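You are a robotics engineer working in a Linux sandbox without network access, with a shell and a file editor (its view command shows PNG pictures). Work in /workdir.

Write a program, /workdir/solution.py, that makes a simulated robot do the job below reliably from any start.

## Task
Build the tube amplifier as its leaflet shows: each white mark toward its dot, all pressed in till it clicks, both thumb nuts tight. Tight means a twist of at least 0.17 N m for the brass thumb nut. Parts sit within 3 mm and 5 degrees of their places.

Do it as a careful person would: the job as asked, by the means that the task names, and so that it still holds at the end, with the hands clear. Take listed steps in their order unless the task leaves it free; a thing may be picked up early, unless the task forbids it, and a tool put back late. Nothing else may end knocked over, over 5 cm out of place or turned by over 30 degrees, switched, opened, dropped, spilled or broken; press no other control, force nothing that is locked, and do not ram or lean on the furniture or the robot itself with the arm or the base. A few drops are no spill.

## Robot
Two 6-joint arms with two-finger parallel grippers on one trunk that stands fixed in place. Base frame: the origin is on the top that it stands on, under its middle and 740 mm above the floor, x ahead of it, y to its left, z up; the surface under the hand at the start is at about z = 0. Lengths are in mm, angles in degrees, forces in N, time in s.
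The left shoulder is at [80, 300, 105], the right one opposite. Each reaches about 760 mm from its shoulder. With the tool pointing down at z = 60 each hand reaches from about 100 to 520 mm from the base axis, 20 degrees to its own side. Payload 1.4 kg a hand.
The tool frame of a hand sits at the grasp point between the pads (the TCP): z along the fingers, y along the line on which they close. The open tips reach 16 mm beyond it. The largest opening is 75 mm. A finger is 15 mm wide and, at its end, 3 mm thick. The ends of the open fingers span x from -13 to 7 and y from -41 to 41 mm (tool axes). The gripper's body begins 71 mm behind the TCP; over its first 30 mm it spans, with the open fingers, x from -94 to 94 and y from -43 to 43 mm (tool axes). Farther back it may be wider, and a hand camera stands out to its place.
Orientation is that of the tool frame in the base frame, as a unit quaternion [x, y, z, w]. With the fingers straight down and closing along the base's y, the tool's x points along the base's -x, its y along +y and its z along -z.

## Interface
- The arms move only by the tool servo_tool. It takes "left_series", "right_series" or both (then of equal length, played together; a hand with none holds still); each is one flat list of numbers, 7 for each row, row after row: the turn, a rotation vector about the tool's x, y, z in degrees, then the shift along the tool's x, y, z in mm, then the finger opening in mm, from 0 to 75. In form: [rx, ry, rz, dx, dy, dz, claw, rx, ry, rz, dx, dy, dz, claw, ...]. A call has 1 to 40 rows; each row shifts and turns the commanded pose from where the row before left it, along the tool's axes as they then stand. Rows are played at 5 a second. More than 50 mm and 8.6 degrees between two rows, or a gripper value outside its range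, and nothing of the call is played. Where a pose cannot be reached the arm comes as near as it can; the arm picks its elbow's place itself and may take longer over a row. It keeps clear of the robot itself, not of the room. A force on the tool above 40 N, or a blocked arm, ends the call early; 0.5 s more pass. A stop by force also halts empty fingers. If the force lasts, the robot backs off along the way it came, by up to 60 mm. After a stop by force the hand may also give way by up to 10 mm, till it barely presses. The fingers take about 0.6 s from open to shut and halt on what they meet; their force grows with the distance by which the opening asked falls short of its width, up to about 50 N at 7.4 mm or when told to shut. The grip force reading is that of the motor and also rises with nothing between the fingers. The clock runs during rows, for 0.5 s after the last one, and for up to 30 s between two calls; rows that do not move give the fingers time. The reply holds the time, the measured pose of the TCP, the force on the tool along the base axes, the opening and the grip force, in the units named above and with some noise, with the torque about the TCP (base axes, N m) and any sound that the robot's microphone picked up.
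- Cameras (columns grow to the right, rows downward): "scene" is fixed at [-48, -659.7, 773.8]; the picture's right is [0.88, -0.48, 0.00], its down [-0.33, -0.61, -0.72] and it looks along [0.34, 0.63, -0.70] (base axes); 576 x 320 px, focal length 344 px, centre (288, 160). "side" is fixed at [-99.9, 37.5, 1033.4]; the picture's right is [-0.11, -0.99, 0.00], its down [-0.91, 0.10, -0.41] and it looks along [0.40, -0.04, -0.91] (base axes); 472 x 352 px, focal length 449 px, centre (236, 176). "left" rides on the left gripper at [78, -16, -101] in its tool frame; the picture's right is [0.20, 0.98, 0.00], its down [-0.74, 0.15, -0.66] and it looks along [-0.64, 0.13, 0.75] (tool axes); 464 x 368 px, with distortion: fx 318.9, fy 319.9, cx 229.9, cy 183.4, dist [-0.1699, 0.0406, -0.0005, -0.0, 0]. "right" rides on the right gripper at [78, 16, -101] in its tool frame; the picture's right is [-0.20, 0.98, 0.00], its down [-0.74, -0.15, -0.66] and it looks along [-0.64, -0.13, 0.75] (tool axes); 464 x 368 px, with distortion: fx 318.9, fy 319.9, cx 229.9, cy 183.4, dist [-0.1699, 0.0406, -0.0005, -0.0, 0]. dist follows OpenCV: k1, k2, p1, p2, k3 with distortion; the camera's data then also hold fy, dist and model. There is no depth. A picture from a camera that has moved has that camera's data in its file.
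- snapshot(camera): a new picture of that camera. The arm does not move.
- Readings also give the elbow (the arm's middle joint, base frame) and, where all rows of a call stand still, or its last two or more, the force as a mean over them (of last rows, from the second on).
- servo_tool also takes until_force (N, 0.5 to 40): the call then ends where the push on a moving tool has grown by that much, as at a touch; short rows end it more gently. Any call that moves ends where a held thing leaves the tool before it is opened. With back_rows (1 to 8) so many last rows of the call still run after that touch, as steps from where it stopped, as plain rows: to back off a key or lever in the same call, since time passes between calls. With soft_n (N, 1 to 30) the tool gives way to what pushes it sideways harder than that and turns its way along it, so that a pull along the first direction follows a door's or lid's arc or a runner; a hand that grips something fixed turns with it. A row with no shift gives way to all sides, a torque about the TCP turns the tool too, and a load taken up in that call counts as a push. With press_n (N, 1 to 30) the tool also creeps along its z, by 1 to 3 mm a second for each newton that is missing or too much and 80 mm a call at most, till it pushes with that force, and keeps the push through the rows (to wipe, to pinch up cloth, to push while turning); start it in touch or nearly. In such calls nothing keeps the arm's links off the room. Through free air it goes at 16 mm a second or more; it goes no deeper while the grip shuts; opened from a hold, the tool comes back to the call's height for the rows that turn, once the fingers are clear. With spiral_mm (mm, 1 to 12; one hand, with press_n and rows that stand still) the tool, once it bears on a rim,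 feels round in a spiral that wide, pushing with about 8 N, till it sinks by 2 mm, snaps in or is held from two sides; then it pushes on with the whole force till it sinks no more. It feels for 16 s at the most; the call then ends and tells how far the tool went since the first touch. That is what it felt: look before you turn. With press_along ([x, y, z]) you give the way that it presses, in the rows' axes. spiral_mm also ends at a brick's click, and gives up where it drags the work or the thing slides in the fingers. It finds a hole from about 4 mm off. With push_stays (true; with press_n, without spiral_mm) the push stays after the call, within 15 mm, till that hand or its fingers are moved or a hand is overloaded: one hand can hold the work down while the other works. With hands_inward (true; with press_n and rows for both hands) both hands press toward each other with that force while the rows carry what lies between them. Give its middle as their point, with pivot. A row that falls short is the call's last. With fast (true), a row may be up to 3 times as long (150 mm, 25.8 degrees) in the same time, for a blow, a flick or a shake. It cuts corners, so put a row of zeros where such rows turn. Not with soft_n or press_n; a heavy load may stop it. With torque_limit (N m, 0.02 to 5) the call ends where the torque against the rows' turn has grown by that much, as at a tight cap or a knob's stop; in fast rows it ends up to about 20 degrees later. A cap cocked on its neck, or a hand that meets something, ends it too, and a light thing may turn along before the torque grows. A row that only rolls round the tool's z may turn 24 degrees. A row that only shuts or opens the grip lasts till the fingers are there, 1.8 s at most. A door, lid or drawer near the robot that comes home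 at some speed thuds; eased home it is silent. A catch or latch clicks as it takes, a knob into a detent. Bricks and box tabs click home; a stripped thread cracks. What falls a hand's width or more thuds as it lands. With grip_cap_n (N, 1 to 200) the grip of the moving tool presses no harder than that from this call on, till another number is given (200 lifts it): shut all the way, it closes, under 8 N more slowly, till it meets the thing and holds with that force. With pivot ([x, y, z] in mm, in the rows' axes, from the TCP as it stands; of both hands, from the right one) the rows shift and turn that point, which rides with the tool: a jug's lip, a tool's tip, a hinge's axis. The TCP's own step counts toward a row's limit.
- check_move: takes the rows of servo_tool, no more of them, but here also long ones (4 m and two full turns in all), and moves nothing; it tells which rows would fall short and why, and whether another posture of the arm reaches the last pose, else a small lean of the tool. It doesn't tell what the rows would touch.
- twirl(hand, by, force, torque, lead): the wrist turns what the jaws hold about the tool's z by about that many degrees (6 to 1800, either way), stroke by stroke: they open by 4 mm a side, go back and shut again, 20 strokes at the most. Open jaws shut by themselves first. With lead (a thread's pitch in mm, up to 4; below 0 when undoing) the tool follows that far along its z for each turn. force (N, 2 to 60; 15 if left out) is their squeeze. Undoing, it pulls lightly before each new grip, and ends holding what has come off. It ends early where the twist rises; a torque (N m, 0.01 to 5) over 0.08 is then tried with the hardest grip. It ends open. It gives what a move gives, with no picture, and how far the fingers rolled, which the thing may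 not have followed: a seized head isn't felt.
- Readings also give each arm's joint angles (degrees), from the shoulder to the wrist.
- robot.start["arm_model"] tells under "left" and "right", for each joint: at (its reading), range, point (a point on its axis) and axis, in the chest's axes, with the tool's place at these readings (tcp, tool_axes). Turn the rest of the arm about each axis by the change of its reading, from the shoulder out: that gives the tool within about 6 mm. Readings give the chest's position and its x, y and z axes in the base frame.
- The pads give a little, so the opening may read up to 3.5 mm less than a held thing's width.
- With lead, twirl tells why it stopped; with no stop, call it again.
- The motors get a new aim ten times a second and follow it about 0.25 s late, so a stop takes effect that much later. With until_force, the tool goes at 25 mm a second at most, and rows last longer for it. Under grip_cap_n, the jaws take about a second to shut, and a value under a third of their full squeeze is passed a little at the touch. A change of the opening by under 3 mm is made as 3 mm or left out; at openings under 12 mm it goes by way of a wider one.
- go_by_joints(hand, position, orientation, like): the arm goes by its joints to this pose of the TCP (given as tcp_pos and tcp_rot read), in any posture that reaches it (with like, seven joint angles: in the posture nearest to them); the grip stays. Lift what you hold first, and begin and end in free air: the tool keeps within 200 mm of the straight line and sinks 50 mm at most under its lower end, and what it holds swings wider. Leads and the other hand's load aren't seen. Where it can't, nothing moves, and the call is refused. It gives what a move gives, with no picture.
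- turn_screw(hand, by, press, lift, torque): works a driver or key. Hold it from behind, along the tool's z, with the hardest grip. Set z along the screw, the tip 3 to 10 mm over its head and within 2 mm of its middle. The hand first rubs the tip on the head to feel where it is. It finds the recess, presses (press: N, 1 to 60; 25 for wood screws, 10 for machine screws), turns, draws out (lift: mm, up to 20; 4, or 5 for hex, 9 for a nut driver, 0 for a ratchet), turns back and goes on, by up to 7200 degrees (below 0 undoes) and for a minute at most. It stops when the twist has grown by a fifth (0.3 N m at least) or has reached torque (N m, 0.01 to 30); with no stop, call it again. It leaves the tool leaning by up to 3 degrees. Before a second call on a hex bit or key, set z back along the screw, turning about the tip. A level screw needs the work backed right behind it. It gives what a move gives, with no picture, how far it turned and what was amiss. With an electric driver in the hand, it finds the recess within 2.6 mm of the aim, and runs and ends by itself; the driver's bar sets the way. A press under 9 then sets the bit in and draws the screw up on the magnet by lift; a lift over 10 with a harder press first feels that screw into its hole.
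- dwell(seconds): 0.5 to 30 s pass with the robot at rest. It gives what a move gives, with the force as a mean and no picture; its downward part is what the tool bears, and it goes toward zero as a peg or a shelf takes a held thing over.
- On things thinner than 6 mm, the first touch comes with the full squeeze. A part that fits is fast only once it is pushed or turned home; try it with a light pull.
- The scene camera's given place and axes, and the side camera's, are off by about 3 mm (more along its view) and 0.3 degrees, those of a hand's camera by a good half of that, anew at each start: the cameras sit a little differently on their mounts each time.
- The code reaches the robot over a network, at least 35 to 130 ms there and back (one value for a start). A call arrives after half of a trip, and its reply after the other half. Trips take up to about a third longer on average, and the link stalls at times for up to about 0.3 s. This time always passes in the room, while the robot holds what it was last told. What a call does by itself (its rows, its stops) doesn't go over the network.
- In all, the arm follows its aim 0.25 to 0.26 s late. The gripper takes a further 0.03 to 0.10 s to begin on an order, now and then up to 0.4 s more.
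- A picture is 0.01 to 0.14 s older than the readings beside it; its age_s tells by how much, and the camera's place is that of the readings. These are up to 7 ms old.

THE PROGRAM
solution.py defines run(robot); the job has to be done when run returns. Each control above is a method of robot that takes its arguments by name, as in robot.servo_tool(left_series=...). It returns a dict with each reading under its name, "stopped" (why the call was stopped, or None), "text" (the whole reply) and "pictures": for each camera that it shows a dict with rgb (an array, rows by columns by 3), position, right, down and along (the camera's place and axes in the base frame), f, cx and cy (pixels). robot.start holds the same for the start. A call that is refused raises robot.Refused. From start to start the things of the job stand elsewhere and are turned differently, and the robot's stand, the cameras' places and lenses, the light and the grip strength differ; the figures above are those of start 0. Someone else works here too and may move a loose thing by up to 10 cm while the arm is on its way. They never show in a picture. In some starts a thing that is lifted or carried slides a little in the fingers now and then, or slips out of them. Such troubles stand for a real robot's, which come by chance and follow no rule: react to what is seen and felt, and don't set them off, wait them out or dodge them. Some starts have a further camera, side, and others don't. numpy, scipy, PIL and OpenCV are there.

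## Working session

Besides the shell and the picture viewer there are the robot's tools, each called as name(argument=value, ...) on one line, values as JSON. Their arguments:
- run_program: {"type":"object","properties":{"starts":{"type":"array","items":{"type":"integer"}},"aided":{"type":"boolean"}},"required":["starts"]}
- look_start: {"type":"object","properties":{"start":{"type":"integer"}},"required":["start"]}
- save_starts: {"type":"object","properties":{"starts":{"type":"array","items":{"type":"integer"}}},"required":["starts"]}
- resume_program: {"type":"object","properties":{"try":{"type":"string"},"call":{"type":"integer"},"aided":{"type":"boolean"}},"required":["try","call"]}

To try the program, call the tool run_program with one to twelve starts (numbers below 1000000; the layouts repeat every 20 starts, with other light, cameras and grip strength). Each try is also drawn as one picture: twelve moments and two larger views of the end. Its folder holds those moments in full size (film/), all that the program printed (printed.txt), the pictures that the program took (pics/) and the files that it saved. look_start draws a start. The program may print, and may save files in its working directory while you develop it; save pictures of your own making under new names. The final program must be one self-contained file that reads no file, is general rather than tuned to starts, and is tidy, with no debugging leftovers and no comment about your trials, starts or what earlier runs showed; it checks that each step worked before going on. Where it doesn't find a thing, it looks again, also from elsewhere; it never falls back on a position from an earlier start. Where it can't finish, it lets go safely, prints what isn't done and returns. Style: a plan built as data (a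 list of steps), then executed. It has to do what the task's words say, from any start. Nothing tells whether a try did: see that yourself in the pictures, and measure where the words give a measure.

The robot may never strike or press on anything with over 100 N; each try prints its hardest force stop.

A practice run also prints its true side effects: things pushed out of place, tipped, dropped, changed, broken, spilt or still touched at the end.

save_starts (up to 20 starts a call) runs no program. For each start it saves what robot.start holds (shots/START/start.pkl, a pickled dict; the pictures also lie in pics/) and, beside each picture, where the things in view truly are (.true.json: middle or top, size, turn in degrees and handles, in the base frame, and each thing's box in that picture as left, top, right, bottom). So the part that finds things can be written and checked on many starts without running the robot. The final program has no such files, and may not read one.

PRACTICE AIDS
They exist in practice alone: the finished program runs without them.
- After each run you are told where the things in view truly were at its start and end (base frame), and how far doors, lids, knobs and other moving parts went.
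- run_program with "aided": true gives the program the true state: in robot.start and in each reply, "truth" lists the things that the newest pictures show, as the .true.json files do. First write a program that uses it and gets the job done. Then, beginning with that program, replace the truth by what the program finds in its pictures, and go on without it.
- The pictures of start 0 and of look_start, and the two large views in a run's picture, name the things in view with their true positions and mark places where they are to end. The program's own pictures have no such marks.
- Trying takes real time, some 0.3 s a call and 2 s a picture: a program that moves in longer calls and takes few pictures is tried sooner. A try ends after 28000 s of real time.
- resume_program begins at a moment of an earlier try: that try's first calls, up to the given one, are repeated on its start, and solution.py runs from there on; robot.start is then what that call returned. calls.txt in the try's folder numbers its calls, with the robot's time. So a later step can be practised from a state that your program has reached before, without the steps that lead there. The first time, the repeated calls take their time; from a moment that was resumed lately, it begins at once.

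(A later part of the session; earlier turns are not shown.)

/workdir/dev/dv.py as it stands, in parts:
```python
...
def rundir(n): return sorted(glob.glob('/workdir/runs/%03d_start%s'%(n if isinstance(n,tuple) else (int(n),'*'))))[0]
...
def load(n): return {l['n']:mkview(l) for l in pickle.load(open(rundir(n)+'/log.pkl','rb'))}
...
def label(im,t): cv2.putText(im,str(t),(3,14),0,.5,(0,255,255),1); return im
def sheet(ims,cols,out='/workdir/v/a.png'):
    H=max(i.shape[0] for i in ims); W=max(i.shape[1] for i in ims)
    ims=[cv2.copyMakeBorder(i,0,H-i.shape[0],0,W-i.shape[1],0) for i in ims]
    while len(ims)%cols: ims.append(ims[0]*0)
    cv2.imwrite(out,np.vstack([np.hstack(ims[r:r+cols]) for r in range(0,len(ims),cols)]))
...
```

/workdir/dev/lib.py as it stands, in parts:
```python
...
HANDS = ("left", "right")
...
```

run_program(starts=[240,241,242,243,244,245,246,247,248,249,250,251])

```text
start 240: the program ran to its end; ended at 1581 s after 980 calls; force stops 0; side effects: none; picture: runs/047_start240/film.png
truly, at the start (base frame, mm): amplifier chassis middle [355.0, -30.0, 97.0], turned -90.0 degrees; guard bar middle [203.0, -30.0, 24.0], turned -90.0 degrees; output transformer middle [420.0, 348.0, 47.0], turned -73.0 degrees; can capacitor middle [420.0, 273.0, 49.0], turned -87.0 degrees; red-based power tube middle [420.0, 198.0, 58.0], turned -101.0 degrees; control knob middle [265.0, 348.0, 20.0], turned -115.0 degrees; output transformer middle [420.0, -333.0, 47.0], turned -68.0 degrees; can capacitor middle [420.0, -408.0, 49.0], turned -82.0 degrees; red-based power tube middle [420.0, -258.0, 58.0], turned -96.0 degrees; control knob middle [265.0, -408.0, 20.0], turned -110.0 degrees; black-based rectifier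 tube middle [345.0, -258.0, 64.0], turned -63.0 degrees; small tube middle [345.0, 198.0, 37.0], turned -77.0 degrees; tube shield middle [265.0, 273.0, 36.0], turned -91.0 degrees; small tube middle [345.0, 273.0, 37.0], turned -105.0 degrees; tube shield middle [265.0, -333.0, 36.0], turned -119.0 degrees; small tube middle [345.0, -333.0, 37.0], turned -72.0 degrees
truly, at the end (base frame, mm): amplifier chassis middle [355.0, -30.0, 97.0], turned -90.0 degrees; guard bar middle [357.0, -29.0, 176.0], turned -90.0 degrees; output transformer middle [417.0, 85.0, 96.0], turned -89.0 degrees; can capacitor middle [417.0, 10.0, 98.0], turned -91.0 degrees; red-based power tube middle [357.0, 35.0, 107.0], turned -91.0 degrees; control knob middle [293.0, 95.0, 72.0], turned -90.0 degrees; output transformer middle [417.0, -145.0, 96.0], turned -90.0 degrees; can capacitor middle [417.0, -70.0, 98.0], turned -90.0 degrees; red-based power tube middle [357.0, -95.0, 107.0], turned -90.0 degrees; control knob middle [293.0, -155.0, 72.0], turned -89.0 degrees; black-based rectifier tube middle [357.0, -30.0, 113.0], turned -90.0 degrees; small tube middle [295.0, -30.0, 88.0], turned -76.0 degrees; tube shield middle [295.0, 26.0, 93.0], turned -81.0 degrees; small tube middle [295.0, 26.0, 88.0], turned -95.0 degrees; tube shield middle [295.0, -86.0, 93.0], turned -130.0 degrees; small tube middle [295.0, -86.0, 88.0], turned -83.0 degrees

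start 241: the program ran to its end; ended at 1698 s after 1013 calls; force stops 0; side effects: none; picture: runs/047_start241/film.png
truly, at the start (base frame, mm): amplifier chassis middle [355.0, -30.0, 97.0], turned -90.0 degrees; guard bar middle [203.0, -30.0, 24.0], turned -90.0 degrees; output transformer middle [420.0, 348.0, 47.0], turned -73.0 degrees; can capacitor middle [420.0, 273.0, 49.0], turned -87.0 degrees; red-based power tube middle [420.0, 198.0, 58.0], turned -101.0 degrees; control knob middle [265.0, 348.0, 20.0], turned -115.0 degrees; output transformer middle [420.0, -333.0, 47.0], turned -68.0 degrees; can capacitor middle [420.0, -408.0, 49.0], turned -82.0 degrees; red-based power tube middle [420.0, -258.0, 58.0], turned -96.0 degrees; control knob middle [265.0, -408.0, 20.0], turned -110.0 degrees; black-based rectifier tube middle [345.0, -258.0, 64.0], turned -63.0 degrees; small tube middle [345.0, 198.0, 37.0], turned -77.0 degrees; tube shield middle [265.0, 273.0, 36.0], turned -91.0 degrees; small tube middle [345.0, 273.0, 37.0], turned -105.0 degrees; tube shield middle [265.0, -333.0, 36.0], turned -119.0 degrees; small tube middle [345.0, -333.0, 37.0], turned -72.0 degrees
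truly, at the end (base frame, mm): amplifier chassis middle [355.0, -30.0, 97.0], turned -90.0 degrees; guard bar middle [358.0, -29.0, 177.0], turned -90.0 degrees; output transformer middle [417.0, 85.0, 96.0], turned -89.0 degrees; can capacitor middle [418.0, 10.0, 98.0], turned -90.0 degrees; red-based power tube middle [357.0, 35.0, 107.0], turned -89.0 degrees; control knob middle [293.0, 95.0, 72.0], turned -89.0 degrees; output transformer middle [417.0, -145.0, 96.0], turned -90.0 degrees; can capacitor middle [418.0, -70.0, 98.0], turned -89.0 degrees; red-based power tube middle [357.0, -95.0, 107.0], turned -90.0 degrees; control knob middle [293.0, -155.0, 72.0], turned -89.0 degrees; black-based rectifier tube middle [357.0, -30.0, 113.0], turned -91.0 degrees; small tube middle [295.0, -30.0, 88.0], turned -76.0 degrees; tube shield middle [295.0, 26.0, 93.0], turned -81.0 degrees; small tube middle [295.0, 26.0, 88.0], turned -95.0 degrees; tube shield middle [296.0, -86.0, 93.0], turned -108.0 degrees; small tube middle [295.0, -86.0, 88.0], turned -83.0 degrees
fit the right thumb nut: right hand out of reach, approached as far as the arm can: row 1 (row 1: joint 4 at its end (1 is at the shoulder); short by 5.0 mm and 1.0 degrees)
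fit the right thumb nut: right hand out of reach, approached as far as the arm can: row 2 (row 2: joint 4 at its end (1 is at the shoulder); short by 4.0 mm and 0.0 degrees)
fit the right thumb nut: right hand out of reach, approached as far as the arm can: row 2 (row 2: joint 4 at its end (1 is at the shoulder); short by 5.0 mm and 0.0 degrees)
fit the right thumb nut: right hand out of reach, approached as far as the arm can: row 2 (row 2: joint 4 at its end (1 is at the shoulder); short by 4.0 mm and 0.0 degrees)
fit the right thumb nut: right hand out of reach, approached as far as the arm can: row 2 (row 2: joint 4 at its end (1 is at the shoulder); short by 5.0 mm and 0.0 degrees)
fit the left thumb nut: stopped in row 6 (right hand): the held thing left the tool; the commanded pose is now the measured one
fit the left thumb nut: there is no way to hold the fallen thumb nut
fit the left thumb nut: there is no way to hold the fallen thumb nut
fit the left thumb nut: the thumb nut is not where it was
fit the left thumb nut: the thumb nut is not where it was
fit the left thumb nut: right hand out of reach, approached as far as the arm can: row 2 (row 2: the arm would meet the robot's body; short by 16.0 mm and 5.0 degrees)
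fit the left thumb nut: there is no way to hold the fallen thumb nut
fit the left thumb nut: the fallen thumb nut is not where it was
not done: fit the left thumb nut

start 242: the program ran to its end; ended at 1556 s after 950 calls; force stops 0; side effects: none; picture: runs/047_start242/film.png
truly, at the start (base frame, mm): amplifier chassis middle [357.0, -28.0, 97.0], turned -91.0 degrees; guard bar middle [205.0, -25.0, 24.0], turned -91.0 degrees; output transformer middle [427.0, 349.0, 47.0], turned -74.0 degrees; can capacitor middle [426.0, 274.0, 49.0], turned -88.0 degrees; red-based power tube middle [425.0, 199.0, 58.0], turned -102.0 degrees; control knob middle [272.0, 352.0, 20.0], turned -116.0 degrees; output transformer middle [417.0, -332.0, 47.0], turned -69.0 degrees; can capacitor middle [416.0, -407.0, 49.0], turned -83.0 degrees; red-based power tube middle [418.0, -257.0, 58.0], turned -97.0 degrees; control knob middle [261.0, -404.0, 20.0], turned -111.0 degrees; black-based rectifier tube middle [343.0, -255.0, 64.0], turned -64.0 degrees; small tube middle [350.0, 201.0, 37.0], turned -78.0 degrees; tube shield middle [271.0, 277.0, 36.0], turned -92.0 degrees; small tube middle [351.0, 276.0, 37.0], turned -106.0 degrees; tube shield middle [262.0, -329.0, 36.0], turned -120.0 degrees; small tube middle [342.0, -330.0, 37.0], turned -73.0 degrees
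truly, at the end (base frame, mm): amplifier chassis middle [357.0, -28.0, 97.0], turned -91.0 degrees; guard bar middle [359.0, -28.0, 176.0], turned -91.0 degrees; output transformer middle [421.0, 86.0, 96.0], turned -90.0 degrees; can capacitor middle [419.0, 11.0, 98.0], turned -91.0 degrees; red-based power tube middle [360.0, 37.0, 107.0], turned -90.0 degrees; control knob middle [297.0, 98.0, 72.0], turned -92.0 degrees; output transformer middle [417.0, -144.0, 96.0], turned -91.0 degrees; can capacitor middle [418.0, -69.0, 98.0], turned -90.0 degrees; red-based power tube middle [358.0, -93.0, 107.0], turned -91.0 degrees; control knob middle [293.0, -152.0, 72.0], turned -90.0 degrees; black-based rectifier tube middle [359.0, -28.0, 113.0], turned -92.0 degrees; small tube middle [297.0, -27.0, 88.0], turned -78.0 degrees; tube shield middle [298.0, 29.0, 93.0], turned -72.0 degrees; small tube middle [298.0, 29.0, 88.0], turned -96.0 degrees; tube shield middle [296.0, -82.0, 93.0], turned -150.0 degrees; small tube middle [296.0, -83.0, 88.0], turned -83.0 degrees

start 243: the program ran to its end; ended at 1622 s after 971 calls; force stops 0; side effects: none; picture: runs/047_start243/film.png
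truly, at the start (base frame, mm): amplifier chassis middle [349.0, -38.0, 97.0], turned -89.0 degrees; guard bar middle [197.0, -39.0, 24.0], turned -89.0 degrees; output transformer middle [410.0, 341.0, 47.0], turned -72.0 degrees; can capacitor middle [411.0, 266.0, 49.0], turned -86.0 degrees; red-based power tube middle [412.0, 191.0, 58.0], turned -100.0 degrees; control knob middle [256.0, 339.0, 20.0], turned -114.0 degrees; output transformer middle [417.0, -340.0, 47.0], turned -67.0 degrees; can capacitor middle [418.0, -415.0, 49.0], turned -81.0 degrees; red-based power tube middle [416.0, -265.0, 58.0], turned -95.0 degrees; control knob middle [263.0, -417.0, 20.0], turned -109.0 degrees; black-based rectifier tube middle [341.0, -266.0, 64.0], turned -62.0 degrees; small tube middle [337.0, 190.0, 37.0], turned -76.0 degrees; tube shield middle [256.0, 264.0, 36.0], turned -90.0 degrees; small tube middle [336.0, 265.0, 37.0], turned -104.0 degrees; tube shield middle [262.0, -342.0, 36.0], turned -118.0 degrees; small tube middle [342.0, -341.0, 37.0], turned -71.0 degrees
truly, at the end (base frame, mm): amplifier chassis middle [350.0, -38.0, 97.0], turned -90.0 degrees; guard bar middle [351.0, -37.0, 176.0], turned -90.0 degrees; output transformer middle [411.0, 78.0, 96.0], turned -90.0 degrees; can capacitor middle [412.0, 3.0, 99.0], turned -90.0 degrees; red-based power tube middle [351.0, 27.0, 107.0], turned -90.0 degrees; control knob middle [287.0, 87.0, 72.0], turned -90.0 degrees; output transformer middle [412.0, -152.0, 96.0], turned -90.0 degrees; can capacitor middle [412.0, -77.0, 98.0], turned -88.0 degrees; red-based power tube middle [352.0, -103.0, 107.0], turned -89.0 degrees; control knob middle [288.0, -163.0, 72.0], turned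 -91.0 degrees; black-based rectifier tube middle [352.0, -38.0, 113.0], turned -90.0 degrees; small tube middle [290.0, -38.0, 88.0], turned -76.0 degrees; tube shield middle [289.0, 18.0, 93.0], turned -81.0 degrees; small tube middle [289.0, 18.0, 88.0], turned -95.0 degrees; tube shield middle [290.0, -94.0, 93.0], turned -145.0 degrees; small tube middle [290.0, -94.0, 88.0], turned -82.0 degrees
fit the left thumb nut: stopped in row 3 (left hand): the held thing left the tool; the commanded pose is now the measured one
fit the left thumb nut: left hand out of reach, approached as far as the arm can: row 14 (row 14: the arm would meet the robot's body; short by 5.0 mm and 1.0 degrees)

start 244: the program ran to its end; ended at 1583 s after 981 calls; force stops 0; side effects: none; picture: runs/047_start244/film.png
truly, at the start (base frame, mm): amplifier chassis middle [350.0, -27.0, 97.0], turned -89.0 degrees; guard bar middle [198.0, -29.0, 24.0], turned -89.0 degrees; output transformer middle [409.0, 352.0, 47.0], turned -72.0 degrees; can capacitor middle [411.0, 277.0, 49.0], turned -86.0 degrees; red-based power tube middle [412.0, 202.0, 58.0], turned -100.0 degrees; control knob middle [254.0, 350.0, 20.0], turned -114.0 degrees; output transformer middle [420.0, -329.0, 47.0], turned -67.0 degrees; can capacitor middle [421.0, -404.0, 49.0], turned -81.0 degrees; red-based power tube middle [418.0, -254.0, 58.0], turned -95.0 degrees; control knob middle [266.0, -406.0, 20.0], turned -109.0 degrees; black-based rectifier tube middle [343.0, -255.0, 64.0], turned -62.0 degrees; small tube middle [337.0, 201.0, 37.0], turned -76.0 degrees; tube shield middle [256.0, 275.0, 36.0], turned -90.0 degrees; small tube middle [336.0, 276.0, 37.0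], turned -104.0 degrees; tube shield middle [265.0, -331.0, 36.0], turned -118.0 degrees; small tube middle [345.0, -330.0, 37.0], turned -71.0 degrees
truly, at the end (base frame, mm): amplifier chassis middle [350.0, -27.0, 97.0], turned -89.0 degrees; guard bar middle [353.0, -26.0, 176.0], turned -89.0 degrees; output transformer middle [411.0, 89.0, 96.0], turned -88.0 degrees; can capacitor middle [412.0, 14.0, 98.0], turned -90.0 degrees; red-based power tube middle [351.0, 38.0, 107.0], turned -89.0 degrees; control knob middle [287.0, 97.0, 72.0], turned -90.0 degrees; output transformer middle [414.0, -141.0, 96.0], turned -90.0 degrees; can capacitor middle [413.0, -66.0, 98.0], turned -88.0 degrees; red-based power tube middle [353.0, -92.0, 107.0], turned -90.0 degrees; control knob middle [290.0, -153.0, 72.0], turned -89.0 degrees; black-based rectifier tube middle [352.0, -27.0, 113.0], turned -90.0 degrees; small tube middle [290.0, -28.0, 88.0], turned -74.0 degrees; tube shield middle [289.0, 28.0, 93.0], turned -90.0 degrees; small tube middle [289.0, 28.0, 88.0], turned -94.0 degrees; tube shield middle [291.0, -84.0, 93.0], turned -138.0 degrees; small tube middle [291.0, -84.0, 88.0], turned -81.0 degrees
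fit the left thumb nut: left hand out of reach, approached as far as the arm can: row 1 (row 1: joint 4 at its end (1 is at the shoulder); short by 3.0 mm and 1.0 degrees)
fit the left thumb nut: left hand out of reach, approached as far as the arm can: row 2 (row 2: joint 4 at its end (1 is at the shoulder); short by 4.0 mm and 0.0 degrees)
fit the left thumb nut: left hand out of reach, approached as far as the arm can: row 2 (row 2: joint 4 at its end (1 is at the shoulder); short by 4.0 mm and 0.0 degrees)
fit the left thumb nut: left hand out of reach, approached as far as the arm can: row 2 (row 2: joint 4 at its end (1 is at the shoulder); short by 4.0 mm and 0.0 degrees)
fit the left thumb nut: left hand out of reach, approached as far as the arm can: row 2 (row 2: joint 4 at its end (1 is at the shoulder); short by 5.0 mm and 0.0 degrees)

start 245: the program ran to its end; ended at 1506 s after 945 calls; force stops 0; side effects: none; picture: runs/047_start245/film.png
truly, at the start (base frame, mm): amplifier chassis middle [359.0, -33.0, 97.0], turned -91.0 degrees; guard bar middle [207.0, -30.0, 24.0], turned -91.0 degrees; output transformer middle [434.0, 343.0, 47.0], turned -74.0 degrees; can capacitor middle [432.0, 268.0, 49.0], turned -88.0 degrees; red-based power tube middle [430.0, 193.0, 58.0], turned -102.0 degrees; control knob middle [279.0, 347.0, 20.0], turned -116.0 degrees; output transformer middle [417.0, -338.0, 47.0], turned -69.0 degrees; can capacitor middle [415.0, -413.0, 49.0], turned -83.0 degrees; red-based power tube middle [418.0, -263.0, 58.0], turned -97.0 degrees; control knob middle [260.0, -409.0, 20.0], turned -111.0 degrees; black-based rectifier tube middle [343.0, -261.0, 64.0], turned -64.0 degrees; small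 tube middle [355.0, 195.0, 37.0], turned -78.0 degrees; tube shield middle [277.0, 272.0, 36.0], turned -92.0 degrees; small tube middle [357.0, 270.0, 37.0], turned -106.0 degrees; tube shield middle [262.0, -334.0, 36.0], turned -120.0 degrees; small tube middle [342.0, -336.0, 37.0], turned -73.0 degrees
truly, at the end (base frame, mm): amplifier chassis middle [360.0, -34.0, 97.0], turned -91.0 degrees; guard bar middle [362.0, -33.0, 176.0], turned -91.0 degrees; output transformer middle [424.0, 80.0, 96.0], turned -91.0 degrees; can capacitor middle [422.0, 5.0, 98.0], turned -92.0 degrees; red-based power tube middle [363.0, 31.0, 107.0], turned -92.0 degrees; control knob middle [301.0, 93.0, 72.0], turned -93.0 degrees; output transformer middle [419.0, -150.0, 96.0], turned -91.0 degrees; can capacitor middle [421.0, -75.0, 98.0], turned -92.0 degrees; red-based power tube middle [360.0, -99.0, 107.0], turned -92.0 degrees; control knob middle [295.0, -157.0, 72.0], turned -91.0 degrees; black-based rectifier tube middle [362.0, -34.0, 113.0], turned -91.0 degrees; small tube middle [300.0, -32.0, 88.0], turned -79.0 degrees; tube shield middle [301.0, 24.0, 93.0], turned -72.0 degrees; small tube middle [301.0, 24.0, 88.0], turned -97.0 degrees; tube shield middle [299.0, -88.0, 93.0], turned -151.0 degrees; small tube middle [298.0, -88.0, 88.0], turned -84.0 degrees

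start 246: the program ran to its end; ended at 1507 s after 926 calls; force stops 0; side effects: none; picture: runs/047_start246/film.png
truly, at the start (base frame, mm): amplifier chassis middle [355.0, -30.0, 97.0], turned -90.0 degrees; guard bar middle [203.0, -30.0, 24.0], turned -90.0 degrees; output transformer middle [420.0, 348.0, 47.0], turned -73.0 degrees; can capacitor middle [420.0, 273.0, 49.0], turned -87.0 degrees; red-based power tube middle [420.0, 198.0, 58.0], turned -101.0 degrees; control knob middle [265.0, 348.0, 20.0], turned -115.0 degrees; output transformer middle [420.0, -333.0, 47.0], turned -68.0 degrees; can capacitor middle [420.0, -408.0, 49.0], turned -82.0 degrees; red-based power tube middle [420.0, -258.0, 58.0], turned -96.0 degrees; control knob middle [265.0, -408.0, 20.0], turned -110.0 degrees; black-based rectifier tube middle [345.0, -258.0, 64.0], turned -63.0 degrees; small tube middle [345.0, 198.0, 37.0], turned -77.0 degrees; tube shield middle [265.0, 273.0, 36.0], turned -91.0 degrees; small tube middle [345.0, 273.0, 37.0], turned -105.0 degrees; tube shield middle [265.0, -333.0, 36.0], turned -119.0 degrees; small tube middle [345.0, -333.0, 37.0], turned -72.0 degrees
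truly, at the end (base frame, mm): amplifier chassis middle [355.0, -30.0, 97.0], turned -90.0 degrees; guard bar middle [357.0, -29.0, 176.0], turned -90.0 degrees; output transformer middle [417.0, 85.0, 96.0], turned -89.0 degrees; can capacitor middle [418.0, 10.0, 98.0], turned -90.0 degrees; red-based power tube middle [357.0, 35.0, 107.0], turned -90.0 degrees; control knob middle [293.0, 95.0, 72.0], turned -90.0 degrees; output transformer middle [417.0, -145.0, 96.0], turned -90.0 degrees; can capacitor middle [417.0, -70.0, 98.0], turned -89.0 degrees; red-based power tube middle [357.0, -95.0, 107.0], turned -90.0 degrees; control knob middle [293.0, -155.0, 72.0], turned -90.0 degrees; black-based rectifier tube middle [357.0, -30.0, 113.0], turned -91.0 degrees; small tube middle [295.0, -30.0, 88.0], turned -76.0 degrees; tube shield middle [295.0, 26.0, 93.0], turned -81.0 degrees; small tube middle [295.0, 26.0, 88.0], turned -96.0 degrees; tube shield middle [295.0, -86.0, 93.0], turned -129.0 degrees; small tube middle [295.0, -86.0, 88.0], turned -82.0 degrees
fit the rectifier tube: a small tube is not where it was

start 247: the program ran to its end; ended at 1610 s after 978 calls; force stops 0; side effects: none; picture: runs/047_start247/film.png
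truly, at the start (base frame, mm): amplifier chassis middle [355.0, -30.0, 97.0], turned -90.0 degrees; guard bar middle [203.0, -30.0, 24.0], turned -90.0 degrees; output transformer middle [420.0, 348.0, 47.0], turned -73.0 degrees; can capacitor middle [420.0, 273.0, 49.0], turned -87.0 degrees; red-based power tube middle [420.0, 198.0, 58.0], turned -101.0 degrees; control knob middle [265.0, 348.0, 20.0], turned -115.0 degrees; output transformer middle [420.0, -333.0, 47.0], turned -68.0 degrees; can capacitor middle [420.0, -408.0, 49.0], turned -82.0 degrees; red-based power tube middle [420.0, -258.0, 58.0], turned -96.0 degrees; control knob middle [265.0, -408.0, 20.0], turned -110.0 degrees; black-based rectifier tube middle [345.0, -258.0, 64.0], turned -63.0 degrees; small tube middle [345.0, 198.0, 37.0], turned -77.0 degrees; tube shield middle [265.0, 273.0, 36.0], turned -91.0 degrees; small tube middle [345.0, 273.0, 37.0], turned -105.0 degrees; tube shield middle [265.0, -333.0, 36.0], turned -119.0 degrees; small tube middle [345.0, -333.0, 37.0], turned -72.0 degrees
truly, at the end (base frame, mm): amplifier chassis middle [355.0, -30.0, 97.0], turned -90.0 degrees; guard bar middle [357.0, -29.0, 176.0], turned -90.0 degrees; output transformer middle [417.0, 85.0, 96.0], turned -89.0 degrees; can capacitor middle [417.0, 10.0, 98.0], turned -90.0 degrees; red-based power tube middle [357.0, 35.0, 107.0], turned -90.0 degrees; control knob middle [293.0, 95.0, 72.0], turned -89.0 degrees; output transformer middle [417.0, -145.0, 96.0], turned -90.0 degrees; can capacitor middle [417.0, -70.0, 98.0], turned -89.0 degrees; red-based power tube middle [357.0, -95.0, 107.0], turned -90.0 degrees; control knob middle [293.0, -155.0, 72.0], turned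 -89.0 degrees; black-based rectifier tube middle [357.0, -30.0, 113.0], turned -91.0 degrees; small tube middle [295.0, -30.0, 88.0], turned -75.0 degrees; tube shield middle [295.0, 26.0, 93.0], turned -81.0 degrees; small tube middle [295.0, 26.0, 88.0], turned -95.0 degrees; tube shield middle [295.0, -86.0, 93.0], turned -142.0 degrees; small tube middle [295.0, -86.0, 88.0], turned -82.0 degrees

start 248: the program ran to its end; ended at 1741 s after 1093 calls; force stops 0; side effects: none; picture: runs/047_start248/film.png
truly, at the start (base frame, mm): amplifier chassis middle [355.0, -30.0, 97.0], turned -90.0 degrees; guard bar middle [203.0, -30.0, 24.0], turned -90.0 degrees; output transformer middle [420.0, 348.0, 47.0], turned -73.0 degrees; can capacitor middle [420.0, 273.0, 49.0], turned -87.0 degrees; red-based power tube middle [420.0, 198.0, 58.0], turned -101.0 degrees; control knob middle [265.0, 348.0, 20.0], turned -115.0 degrees; output transformer middle [420.0, -333.0, 47.0], turned -68.0 degrees; can capacitor middle [420.0, -408.0, 49.0], turned -82.0 degrees; red-based power tube middle [420.0, -258.0, 58.0], turned -96.0 degrees; control knob middle [265.0, -408.0, 20.0], turned -110.0 degrees; black-based rectifier tube middle [345.0, -258.0, 64.0], turned -63.0 degrees; small tube middle [345.0, 198.0, 37.0], turned -77.0 degrees; tube shield middle [265.0, 273.0, 36.0], turned -91.0 degrees; small tube middle [345.0, 273.0, 37.0], turned -105.0 degrees; tube shield middle [265.0, -333.0, 36.0], turned -119.0 degrees; small tube middle [345.0, -333.0, 37.0], turned -72.0 degrees
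truly, at the end (base frame, mm): amplifier chassis middle [355.0, -30.0, 97.0], turned -90.0 degrees; guard bar middle [358.0, -29.0, 176.0], turned -90.0 degrees; output transformer middle [417.0, 85.0, 96.0], turned -89.0 degrees; can capacitor middle [417.0, 10.0, 98.0], turned -90.0 degrees; red-based power tube middle [357.0, 35.0, 107.0], turned -90.0 degrees; control knob middle [293.0, 95.0, 72.0], turned -89.0 degrees; output transformer middle [417.0, -145.0, 96.0], turned -90.0 degrees; can capacitor middle [418.0, -70.0, 98.0], turned -90.0 degrees; red-based power tube middle [357.0, -95.0, 107.0], turned -90.0 degrees; control knob middle [293.0, -155.0, 72.0], turned -90.0 degrees; black-based rectifier tube middle [357.0, -30.0, 113.0], turned -91.0 degrees; small tube middle [295.0, -30.0, 88.0], turned -77.0 degrees; tube shield middle [295.0, 26.0, 93.0], turned -81.0 degrees; small tube middle [295.0, 26.0, 88.0], turned -95.0 degrees; tube shield middle [296.0, -86.0, 93.0], turned -149.0 degrees; small tube middle [295.0, -86.0, 88.0], turned -83.0 degrees
fit the left thumb nut: left hand out of reach, approached as far as the arm can: row 1 (row 1: joint 4 at its end (1 is at the shoulder); short by 4.0 mm and 0.0 degrees)
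fit the left thumb nut: left hand out of reach, approached as far as the arm can: row 3 (row 3: joint 4 at its end (1 is at the shoulder); short by 5.0 mm and 0.0 degrees)
fit the left thumb nut: left hand out of reach, approached as far as the arm can: row 2 (row 2: joint 4 at its end (1 is at the shoulder); short by 5.0 mm and 0.0 degrees)
fit the left thumb nut: left hand out of reach, approached as far as the arm can: row 2 (row 2: joint 4 at its end (1 is at the shoulder); short by 4.0 mm and 0.0 degrees)

start 249: the program ran to its end; ended at 1535 s after 929 calls; force stops 0; side effects: none; picture: runs/047_start249/film.png
truly, at the start (base frame, mm): amplifier chassis middle [346.0, -14.0, 97.0], turned -89.0 degrees; guard bar middle [194.0, -18.0, 24.0], turned -89.0 degrees; output transformer middle [401.0, 365.0, 47.0], turned -72.0 degrees; can capacitor middle [403.0, 290.0, 49.0], turned -86.0 degrees; red-based power tube middle [405.0, 215.0, 58.0], turned -100.0 degrees; control knob middle [247.0, 361.0, 20.0], turned -114.0 degrees; output transformer middle [419.0, -316.0, 47.0], turned -67.0 degrees; can capacitor middle [421.0, -391.0, 49.0], turned -81.0 degrees; red-based power tube middle [417.0, -241.0, 58.0], turned -95.0 degrees; control knob middle [266.0, -394.0, 20.0], turned -109.0 degrees; black-based rectifier tube middle [342.0, -243.0, 64.0], turned -62.0 degrees; small tube middle [330.0, 213.0, 37.0], turned -76.0 degrees; tube shield middle [248.0, 286.0, 36.0], turned -90.0 degrees; small tube middle [328.0, 288.0, 37.0], turned -104.0 degrees; tube shield middle [264.0, -319.0, 36.0], turned -118.0 degrees; small tube middle [344.0, -317.0, 37.0], turned -71.0 degrees
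truly, at the end (base frame, mm): amplifier chassis middle [346.0, -14.0, 97.0], turned -89.0 degrees; guard bar middle [348.0, -14.0, 176.0], turned -89.0 degrees; output transformer middle [405.0, 102.0, 96.0], turned -88.0 degrees; can capacitor middle [407.0, 27.0, 98.0], turned -89.0 degrees; red-based power tube middle [346.0, 51.0, 107.0], turned -89.0 degrees; control knob middle [281.0, 109.0, 72.0], turned -89.0 degrees; output transformer middle [411.0, -128.0, 96.0], turned -89.0 degrees; can capacitor middle [408.0, -53.0, 98.0], turned -88.0 degrees; red-based power tube middle [350.0, -79.0, 107.0], turned -89.0 degrees; control knob middle [287.0, -141.0, 72.0], turned -89.0 degrees; black-based rectifier tube middle [348.0, -14.0, 113.0], turned -89.0 degrees; small tube middle [286.0, -16.0, 88.0], turned -75.0 degrees; tube shield middle [285.0, 40.0, 93.0], turned -90.0 degrees; small tube middle [285.0, 40.0, 88.0], turned -93.0 degrees; tube shield middle [288.0, -72.0, 93.0], turned -98.0 degrees; tube shield middle [286.0, -15.0, 93.0], turned -85.0 degrees

start 250: the program ran to its end; ended at 1531 s after 922 calls; force stops 0; side effects: none; picture: runs/047_start250/film.png
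truly, at the start (base frame, mm): amplifier chassis middle [341.0, -14.0, 97.0], turned -87.0 degrees; guard bar middle [190.0, -22.0, 24.0], turned -87.0 degrees; output transformer middle [385.0, 367.0, 47.0], turned -70.0 degrees; can capacitor middle [389.0, 292.0, 49.0], turned -84.0 degrees; red-based power tube middle [393.0, 217.0, 58.0], turned -98.0 degrees; control knob middle [230.0, 358.0, 20.0], turned -112.0 degrees; output transformer middle [423.0, -313.0, 47.0], turned -65.0 degrees; can capacitor middle [428.0, -388.0, 49.0], turned -79.0 degrees; red-based power tube middle [419.0, -238.0, 58.0], turned -93.0 degrees; control knob middle [273.0, -396.0, 20.0], turned -107.0 degrees; black-based rectifier tube middle [344.0, -242.0, 64.0], turned -60.0 degrees; small tube middle [319.0, 213.0, 37.0], turned -74.0 degrees; tube shield middle [234.0, 284.0, 36.0], turned -88.0 degrees; small tube middle [314.0, 288.0, 37.0], turned -102.0 degrees; tube shield middle [269.0, -321.0, 36.0], turned -116.0 degrees; small tube middle [348.0, -317.0, 37.0], turned -69.0 degrees
truly, at the end (base frame, mm): amplifier chassis middle [341.0, -14.0, 97.0], turned -87.0 degrees; guard bar middle [343.0, -13.0, 176.0], turned -87.0 degrees; output transformer middle [397.0, 104.0, 96.0], turned -86.0 degrees; can capacitor middle [401.0, 30.0, 98.0], turned -87.0 degrees; red-based power tube middle [340.0, 51.0, 107.0], turned -87.0 degrees; output transformer middle [410.0, -125.0, 96.0], turned -87.0 degrees; can capacitor middle [406.0, -50.0, 98.0], turned -86.0 degrees; red-based power tube middle [347.0, -79.0, 107.0], turned -88.0 degrees; control knob middle [286.0, -142.0, 72.0], turned -87.0 degrees; black-based rectifier tube middle [343.0, -14.0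, 113.0], turned -87.0 degrees; small tube middle [281.0, -17.0, 88.0], turned -73.0 degrees; tube shield middle [279.0, 39.0, 94.0], turned -98.0 degrees; small tube middle [278.0, 39.0, 88.0], turned -92.0 degrees; tube shield middle [285.0, -73.0, 93.0], turned -136.0 degrees; small tube middle [285.0, -73.0, 88.0], turned -80.0 degrees; tube shield middle [282.0, -17.0, 93.0], turned -83.0 degrees

start 251: the program ran to its end; ended at 1563 s after 943 calls; force stops 0; side effects: none; picture: runs/047_start251/film.png
truly, at the start (base frame, mm): amplifier chassis middle [350.0, -29.0, 97.0], turned -90.0 degrees; guard bar middle [198.0, -29.0, 24.0], turned -90.0 degrees; output transformer middle [414.0, 349.0, 47.0], turned -73.0 degrees; can capacitor middle [414.0, 274.0, 49.0], turned -87.0 degrees; red-based power tube middle [414.0, 199.0, 58.0], turned -101.0 degrees; control knob middle [259.0, 349.0, 20.0], turned -115.0 degrees; output transformer middle [416.0, -332.0, 47.0], turned -68.0 degrees; can capacitor middle [416.0, -407.0, 49.0], turned -82.0 degrees; red-based power tube middle [415.0, -257.0, 58.0], turned -96.0 degrees; control knob middle [261.0, -407.0, 20.0], turned -110.0 degrees; black-based rectifier tube middle [340.0, -257.0, 64.0], turned -63.0 degrees; small tube middle [339.0, 199.0, 37.0], turned -77.0 degrees; tube shield middle [259.0, 274.0, 36.0], turned -91.0 degrees; small tube middle [339.0, 274.0, 37.0], turned -105.0 degrees; tube shield middle [261.0, -332.0, 36.0], turned -119.0 degrees; small tube middle [341.0, -332.0, 37.0], turned -72.0 degrees
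truly, at the end (base frame, mm): amplifier chassis middle [350.0, -29.0, 97.0], turned -90.0 degrees; guard bar middle [352.0, -29.0, 176.0], turned -90.0 degrees; output transformer middle [412.0, 86.0, 96.0], turned -89.0 degrees; can capacitor middle [412.0, 11.0, 98.0], turned -91.0 degrees; red-based power tube middle [352.0, 36.0, 107.0], turned -90.0 degrees; control knob middle [288.0, 96.0, 72.0], turned -89.0 degrees; output transformer middle [412.0, -144.0, 96.0], turned -90.0 degrees; can capacitor middle [412.0, -69.0, 98.0], turned -90.0 degrees; red-based power tube middle [352.0, -94.0, 107.0], turned -90.0 degrees; control knob middle [288.0, -154.0, 72.0], turned -89.0 degrees; black-based rectifier tube middle [352.0, -29.0, 113.0], turned -91.0 degrees; small tube middle [290.0, -29.0, 88.0], turned -76.0 degrees; tube shield middle [290.0, 27.0, 93.0], turned -78.0 degrees; small tube middle [290.0, 27.0, 88.0], turned -95.0 degrees; tube shield middle [291.0, -86.0, 93.0], turned -149.0 degrees; small tube middle [290.0, -85.0, 88.0], turned -82.0 degrees
fit the right capacitor: the right hand finds no free way
```

View /workdir/runs/047_start241/film.png

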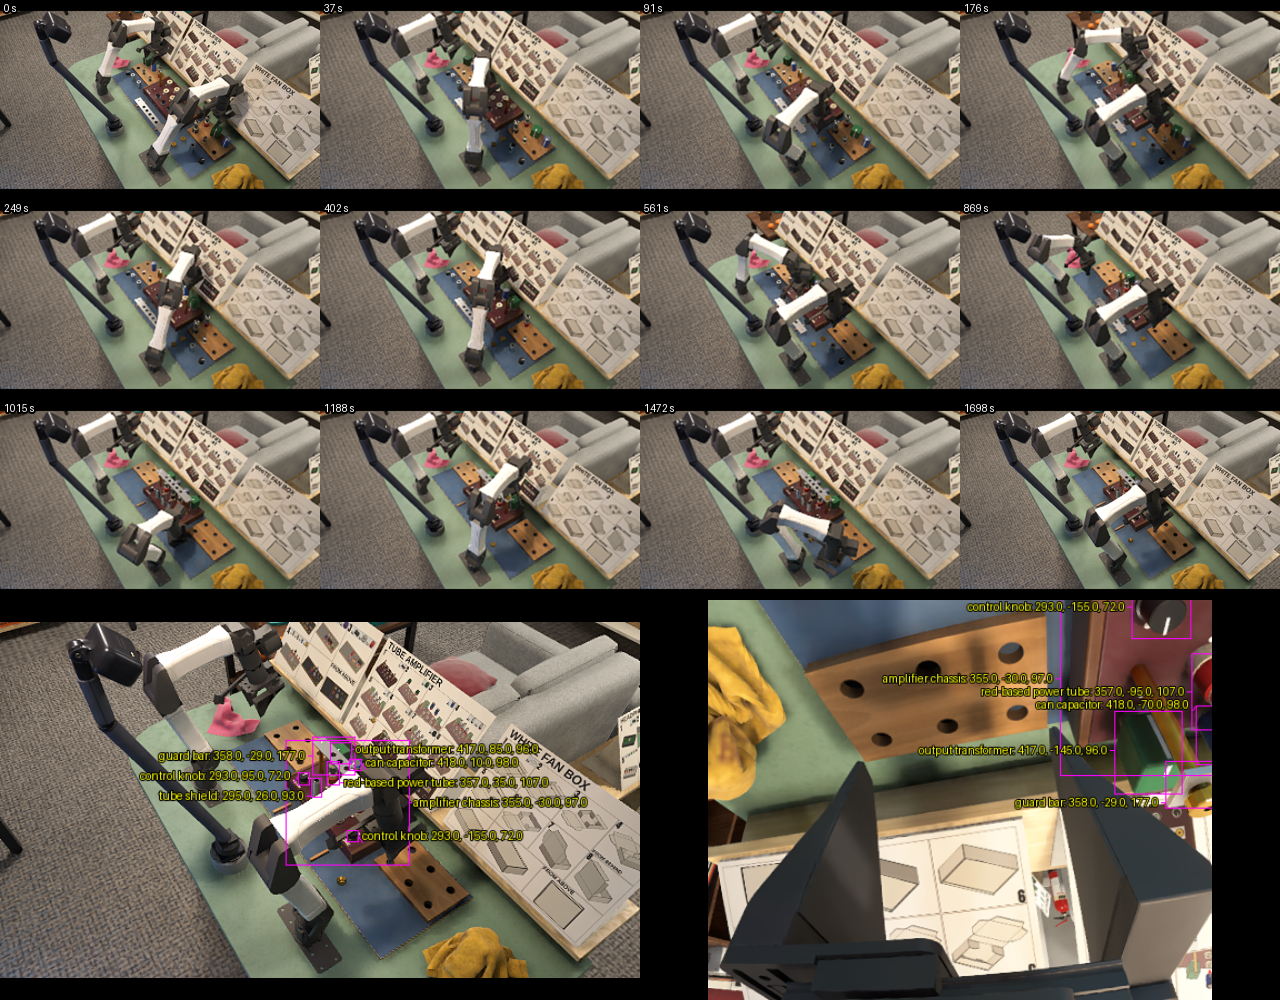

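```bash
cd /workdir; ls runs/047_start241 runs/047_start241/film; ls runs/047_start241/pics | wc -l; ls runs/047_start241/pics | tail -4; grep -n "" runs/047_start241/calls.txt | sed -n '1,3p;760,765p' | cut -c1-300
```

```text
runs/047_start241:
calls.txt
film
film.png
pics
printed.txt
solution.py

runs/047_start241/film:
00_0s.png
01_37s.png
02_91s.png
03_176s.png
04_249s.png
05_402s.png
06_561s.png
07_869s.png
08_1015s.png
09_1188s.png
10_1472s.png
11_1698s.png
420
996_right.json
996_right.png
998_right.json
998_right.png
1:1 2.6 s servo_tool
2:2 5.1 s servo_tool
3:3 8.6 s servo_tool
760:760 1062.0 s servo_tool
761:761 1062.7 s servo_tool
762:762 1066.1 s servo_tool
763:763 1067.5 s servo_tool
764:764 1068.6 s servo_tool
765:765 1070.7 s servo_tool
```

```bash
cd /workdir; cat runs/047_start241/pics/996_right.json | cut -c1-400; echo; ./p <<'E'
import json,re
def pics(st,run=47):
    d=rundir((run,st))+'/pics/'; out=[]
    for f in glob.glob(d+'*.json'):
        m=re.match(r'(\d+)_(\w+)\.json',f.split('/')[-1]); out.append((int(m[1]),m[2],json.load(open(f)),f[:-5]+'.png'))
    return sorted(out,key=lambda e:e[0])
for st in (241,244,248,243):
    P=pics(st); print(st,len(P))
    print(' '.join('%d%s%s'%(n,h[0],str(np.round(j['position']).astype(int).tolist()).replace(' ','')) for n,h,j,f in P if n>{241:690,244:770,248:850,243:770}[st] and h in HANDS)[:1500])
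E
```

```text
{"position": [60.1, -408.6, 224.2], "right": [-0.3214, 0.9467, -0.024], "down": [0.7286, 0.2634, 0.6323], "along": [0.6049, 0.1856, -0.7744], "f": 318.9, "cx": 229.9, "cy": 183.4, "fy": 319.9, "dist": [-0.1699, 0.0406, -0.0005, -0.0, 0], "model": "radial", "age_s": 0.134}

241 210
694l[175,154,120] 695r[181,-226,120] 698l[234,156,259] 699r[235,-230,260] 701l[298,159,253] 702r[298,-229,256] 704l[334,160,254] 705r[335,-228,257] 719l[335,161,236] 720r[336,-228,238] 723l[336,161,261] 724r[335,-229,260] 727r[115,-181,112] 729r[114,-181,106] 735r[113,-180,104] 737r[296,-260,280] 742r[326,-270,272] 752r[327,-270,273] 762r[124,-183,123] 775r[153,-357,117] 777r[170,-334,108] 783r[171,-335,105] 785r[286,-255,283] 789r[315,-265,275] 802r[316,-266,276] 806r[316,-266,276] 819r[324,-271,266] 835r[325,-272,266] 853r[324,-272,265] 870r[324,-273,263] 886r[325,-272,262] 902r[324,-272,262] 915r[327,-273,257] 934r[265,-232,278] 936r[163,-140,144] 938r[174,-165,136] 945r[173,-165,136] 949r[109,-255,226] 951r[60,-221,227] 953r[60,-410,224] 955r[62,-416,224] 957r[71,-350,221] 959r[52,-354,222] 961r[54,-348,221] 963r[126,-152,251] 965r[232,-331,251] 967r[196,-89,249] 969r[151,-284,273] 971r[61,-408,225] 974r[63,-415,224] 976r[70,-351,221] 978r[51,-354,221] 980r[53,-348,220] 982r[181,-79,248] 984r[173,-91,248] 986r[191,-280,274] 988r[140,-273,227] 990r[231,-332,253] 992r[198,-91,249] 994r[152,-286,274] 996r[60,-409,224] 998r[63,-416,224] 1000r[70,-351,221] 1002r[66,-371,216] 1004r[80,-451,218] 1007r[137,-303,211] 1009r[67,-376,217] 1011r[86,-455,220] 1013r[140,-304,213] 1015r[68,-378,220] 1017r[85,-457,220] 1019r[140,-306,214] 1021r[69,-378,218] 1023r[87,-457,222] 1025r[138,-305,215] 1028r[61,-383,176] 1030r[75,-421,230] 1032r[66,-354,238] 1034r[59,-364,219] 1036r[65,-421,220]
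244 160
784r[345,-270,256] 797r[344,-271,255] 810r[344,-270,255] 820r[318,-264,279] 822r[154,-253,148] 824r[164,-253,141] 829r[165,-255,138] 831r[204,-125,142] 843l[54,-39,113] 845l[82,-38,107] 851l[85,-35,101] 853l[233,78,278] 857l[247,50,269] 869l[244,50,269] 877l[94,-34,123] 889l[86,62,113] 891l[107,44,108] 898l[108,44,102] 900l[233,80,280] 904l[246,50,271] 917l[248,40,263] 935l[249,41,263] 952l[248,41,261] 970l[249,40,261] 988l[249,41,260] 1006l[248,41,259] 1019l[248,40,255] 1039l[239,117,278]
248 172
854r[340,-271,256] 869r[340,-270,254] 882r[339,-270,253] 887r[341,-270,253] 904r[285,-244,279] 906r[105,-179,149] 908r[128,-195,140] 913r[128,-194,139] 915r[186,-118,134] 930l[58,-46,116] 932l[87,-47,110] 938l[93,-47,102] 940l[240,70,279] 943l[257,41,269] 955l[255,41,270] 959l[257,41,270] 973l[256,44,270] 977l[258,40,270] 991l[256,42,268] 998l[100,-48,123] 1012l[92,-120,117] 1014l[113,-104,107] 1021l[118,-104,101] 1023l[241,69,281] 1027l[257,41,268] 1040l[259,31,262] 1058l[258,31,263] 1076l[259,32,262] 1092l[260,32,260] 1109l[260,31,259] 1127l[260,32,258] 1139l[260,30,255] 1154l[240,83,277]
243 160
783r[335,-283,261] 797r[335,-282,260] 810r[335,-283,259] 824r[334,-282,258] 833r[335,-282,257] 853r[268,-248,278] 855r[114,-204,148] 857r[126,-211,141] 862r[126,-210,139] 864r[193,-134,141] 877l[20,-83,125] 879l[53,-82,118] 885l[53,-82,111] 888l[101,-102,236] 890l[46,-3,221] 895l[59,-143,127] 897l[72,-137,118] 902l[76,-136,114] 904l[214,44,285] 907l[231,15,278] 922l[232,4,271] 938l[232,4,270] 955l[231,5,268] 969l[232,4,267] 986l[231,4,266] 1001l[231,5,266] 1011l[234,3,263] 1031l[216,77,283]
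```

```bash
cd /workdir; for d in runs/042_* runs/046_start8005; do echo -n "${d#*start}: "; grep -E "pulled|TROUBLE.*nut" $d/out.txt | awk '{printf "%s ", $3}'; echo; done; d=runs/042_start107; n=$(grep -n "thumb nut right" $d/out.txt | head -1 | cut -d: -f1); sed -n "$n,+32p" $d/out.txt | cut -c1-150
```

```text
103: 0.7 9.2 1.1 
107: 0.5 0.6 
109: 1.4 0.9 
110: 0.9 0.6 
111: 1.1 0.5 
112: 0.8 fit 0.6 
114: 0.9 0.5 
115: 1.3 0.8 
116: fit 1.0 1.1 
117: 0.2 0.4 
118: 4.2 1.1 0.9 
119: 1.0 0.7 
8005: fit 9.9 0.3 8.1 0.4 
[676] thumb nut right 27.1 yaw -30 -30 lean 28 [ 204.5 -259.4    9.7]
[679]   seen 679 0.98
[681]   seen 681 1.0
[683]   at [-1.   1.9  0.7  0.   0.  -0. ] [-0.4  0.7  0.1  0.2  0.1  0.1]
[686]   held 686 1.0 [ 0.3  0.3  0.3  0.  -0.1 -0. ]
[686] == state picked
[688]   held 688 0.9 [ 0.4  0.4  0.3 -0.1  0.2  0. ]
[688]   end right 688 124 0.93 [ 1.   1.5  0.8 -0.3 -0.1  0.1]
[691]   held 691 0.76 [ 0.4  0.3  0.4  0.   0.3 -0. ]
[691]   end right 691 91 0.84 [ 0.1  0.   0.5 -0.  -0.1  0.1]
[696]   down 5.8 [-0.4 -0.8  8.1  0.1 -0.  -0.1] [0.5 0.6 0.4]
[697]   down 3.3 [-0.4 -0.3  7.2 -0.  -0.  -0.1] [1.5 0.8 1.5]
[698]   down 0.8 [ 0.3 -0.8  5.8 -0.2 -0.3 -0.2] [2.4 1.4 2. ]
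[701]   pulled 0.5 [-2.1 -2.6 -8.7]
[702] == state caught
[705]   seen 705 0.9
[705]   nut 0 [ 1.6 -0.2  6. ] []
[720]   seen 720 0.88
[720]   nut 3 [1.5 0.8 5. ] []
[734]   seen 734 0.81
[734]   nut 6 [ 1.6 -0.   3.9] []
[747]   seen 747 0.83
[747]   nut 9 [1.5 0.8 2.6] []
[761]   seen 761 0.86
[761]   nut 12 [1.6 0.2 1.6] []
[774]   seen 774 0.88
[774]   nut 15 [1.8 0.1 0.7] []
[780]   stop 16 110.61318984766203
[783]   seen 783 0.86
[783]   nut 17 [ 1.7  0.5 -0.1] []
[800]   wound 0.38 [ 0. 20. 20. 20. 15. 27. 16. 17. 12.  2.  0. 11. 32. 36. 31. 40. 45.]
[803]   seen 803 0.88
[803]   end right 803 128 0.99 [ 1.4  1.2  0.2 -0.1 -0.1 -0.2]
```

```bash
cd /workdir; ./p <<'E'
def im(st,n,h):
    f=rundir((47,st))+'/pics/%03d_%s.png'%(n,h); a=cv2.imread(f)[::-1,::-1]; return label(np.ascontiguousarray(cv2.resize(a[40:330,60:400],None,fx=1.15,fy=1.15,interpolation=cv2.INTER_CUBIC)),'%d:%d'%(st,n))
sheet([im(241,735,'right'),im(241,742,'right'),im(241,752,'right'),im(241,945,'right'),im(244,857,'left'),im(244,869,'left'),im(244,877,'left'),im(241,1028,'right'),im(248,943,'left'),im(248,959,'left'),im(248,991,'left'),im(243,885,'left')],4)
E
```

```text
(no output)
```

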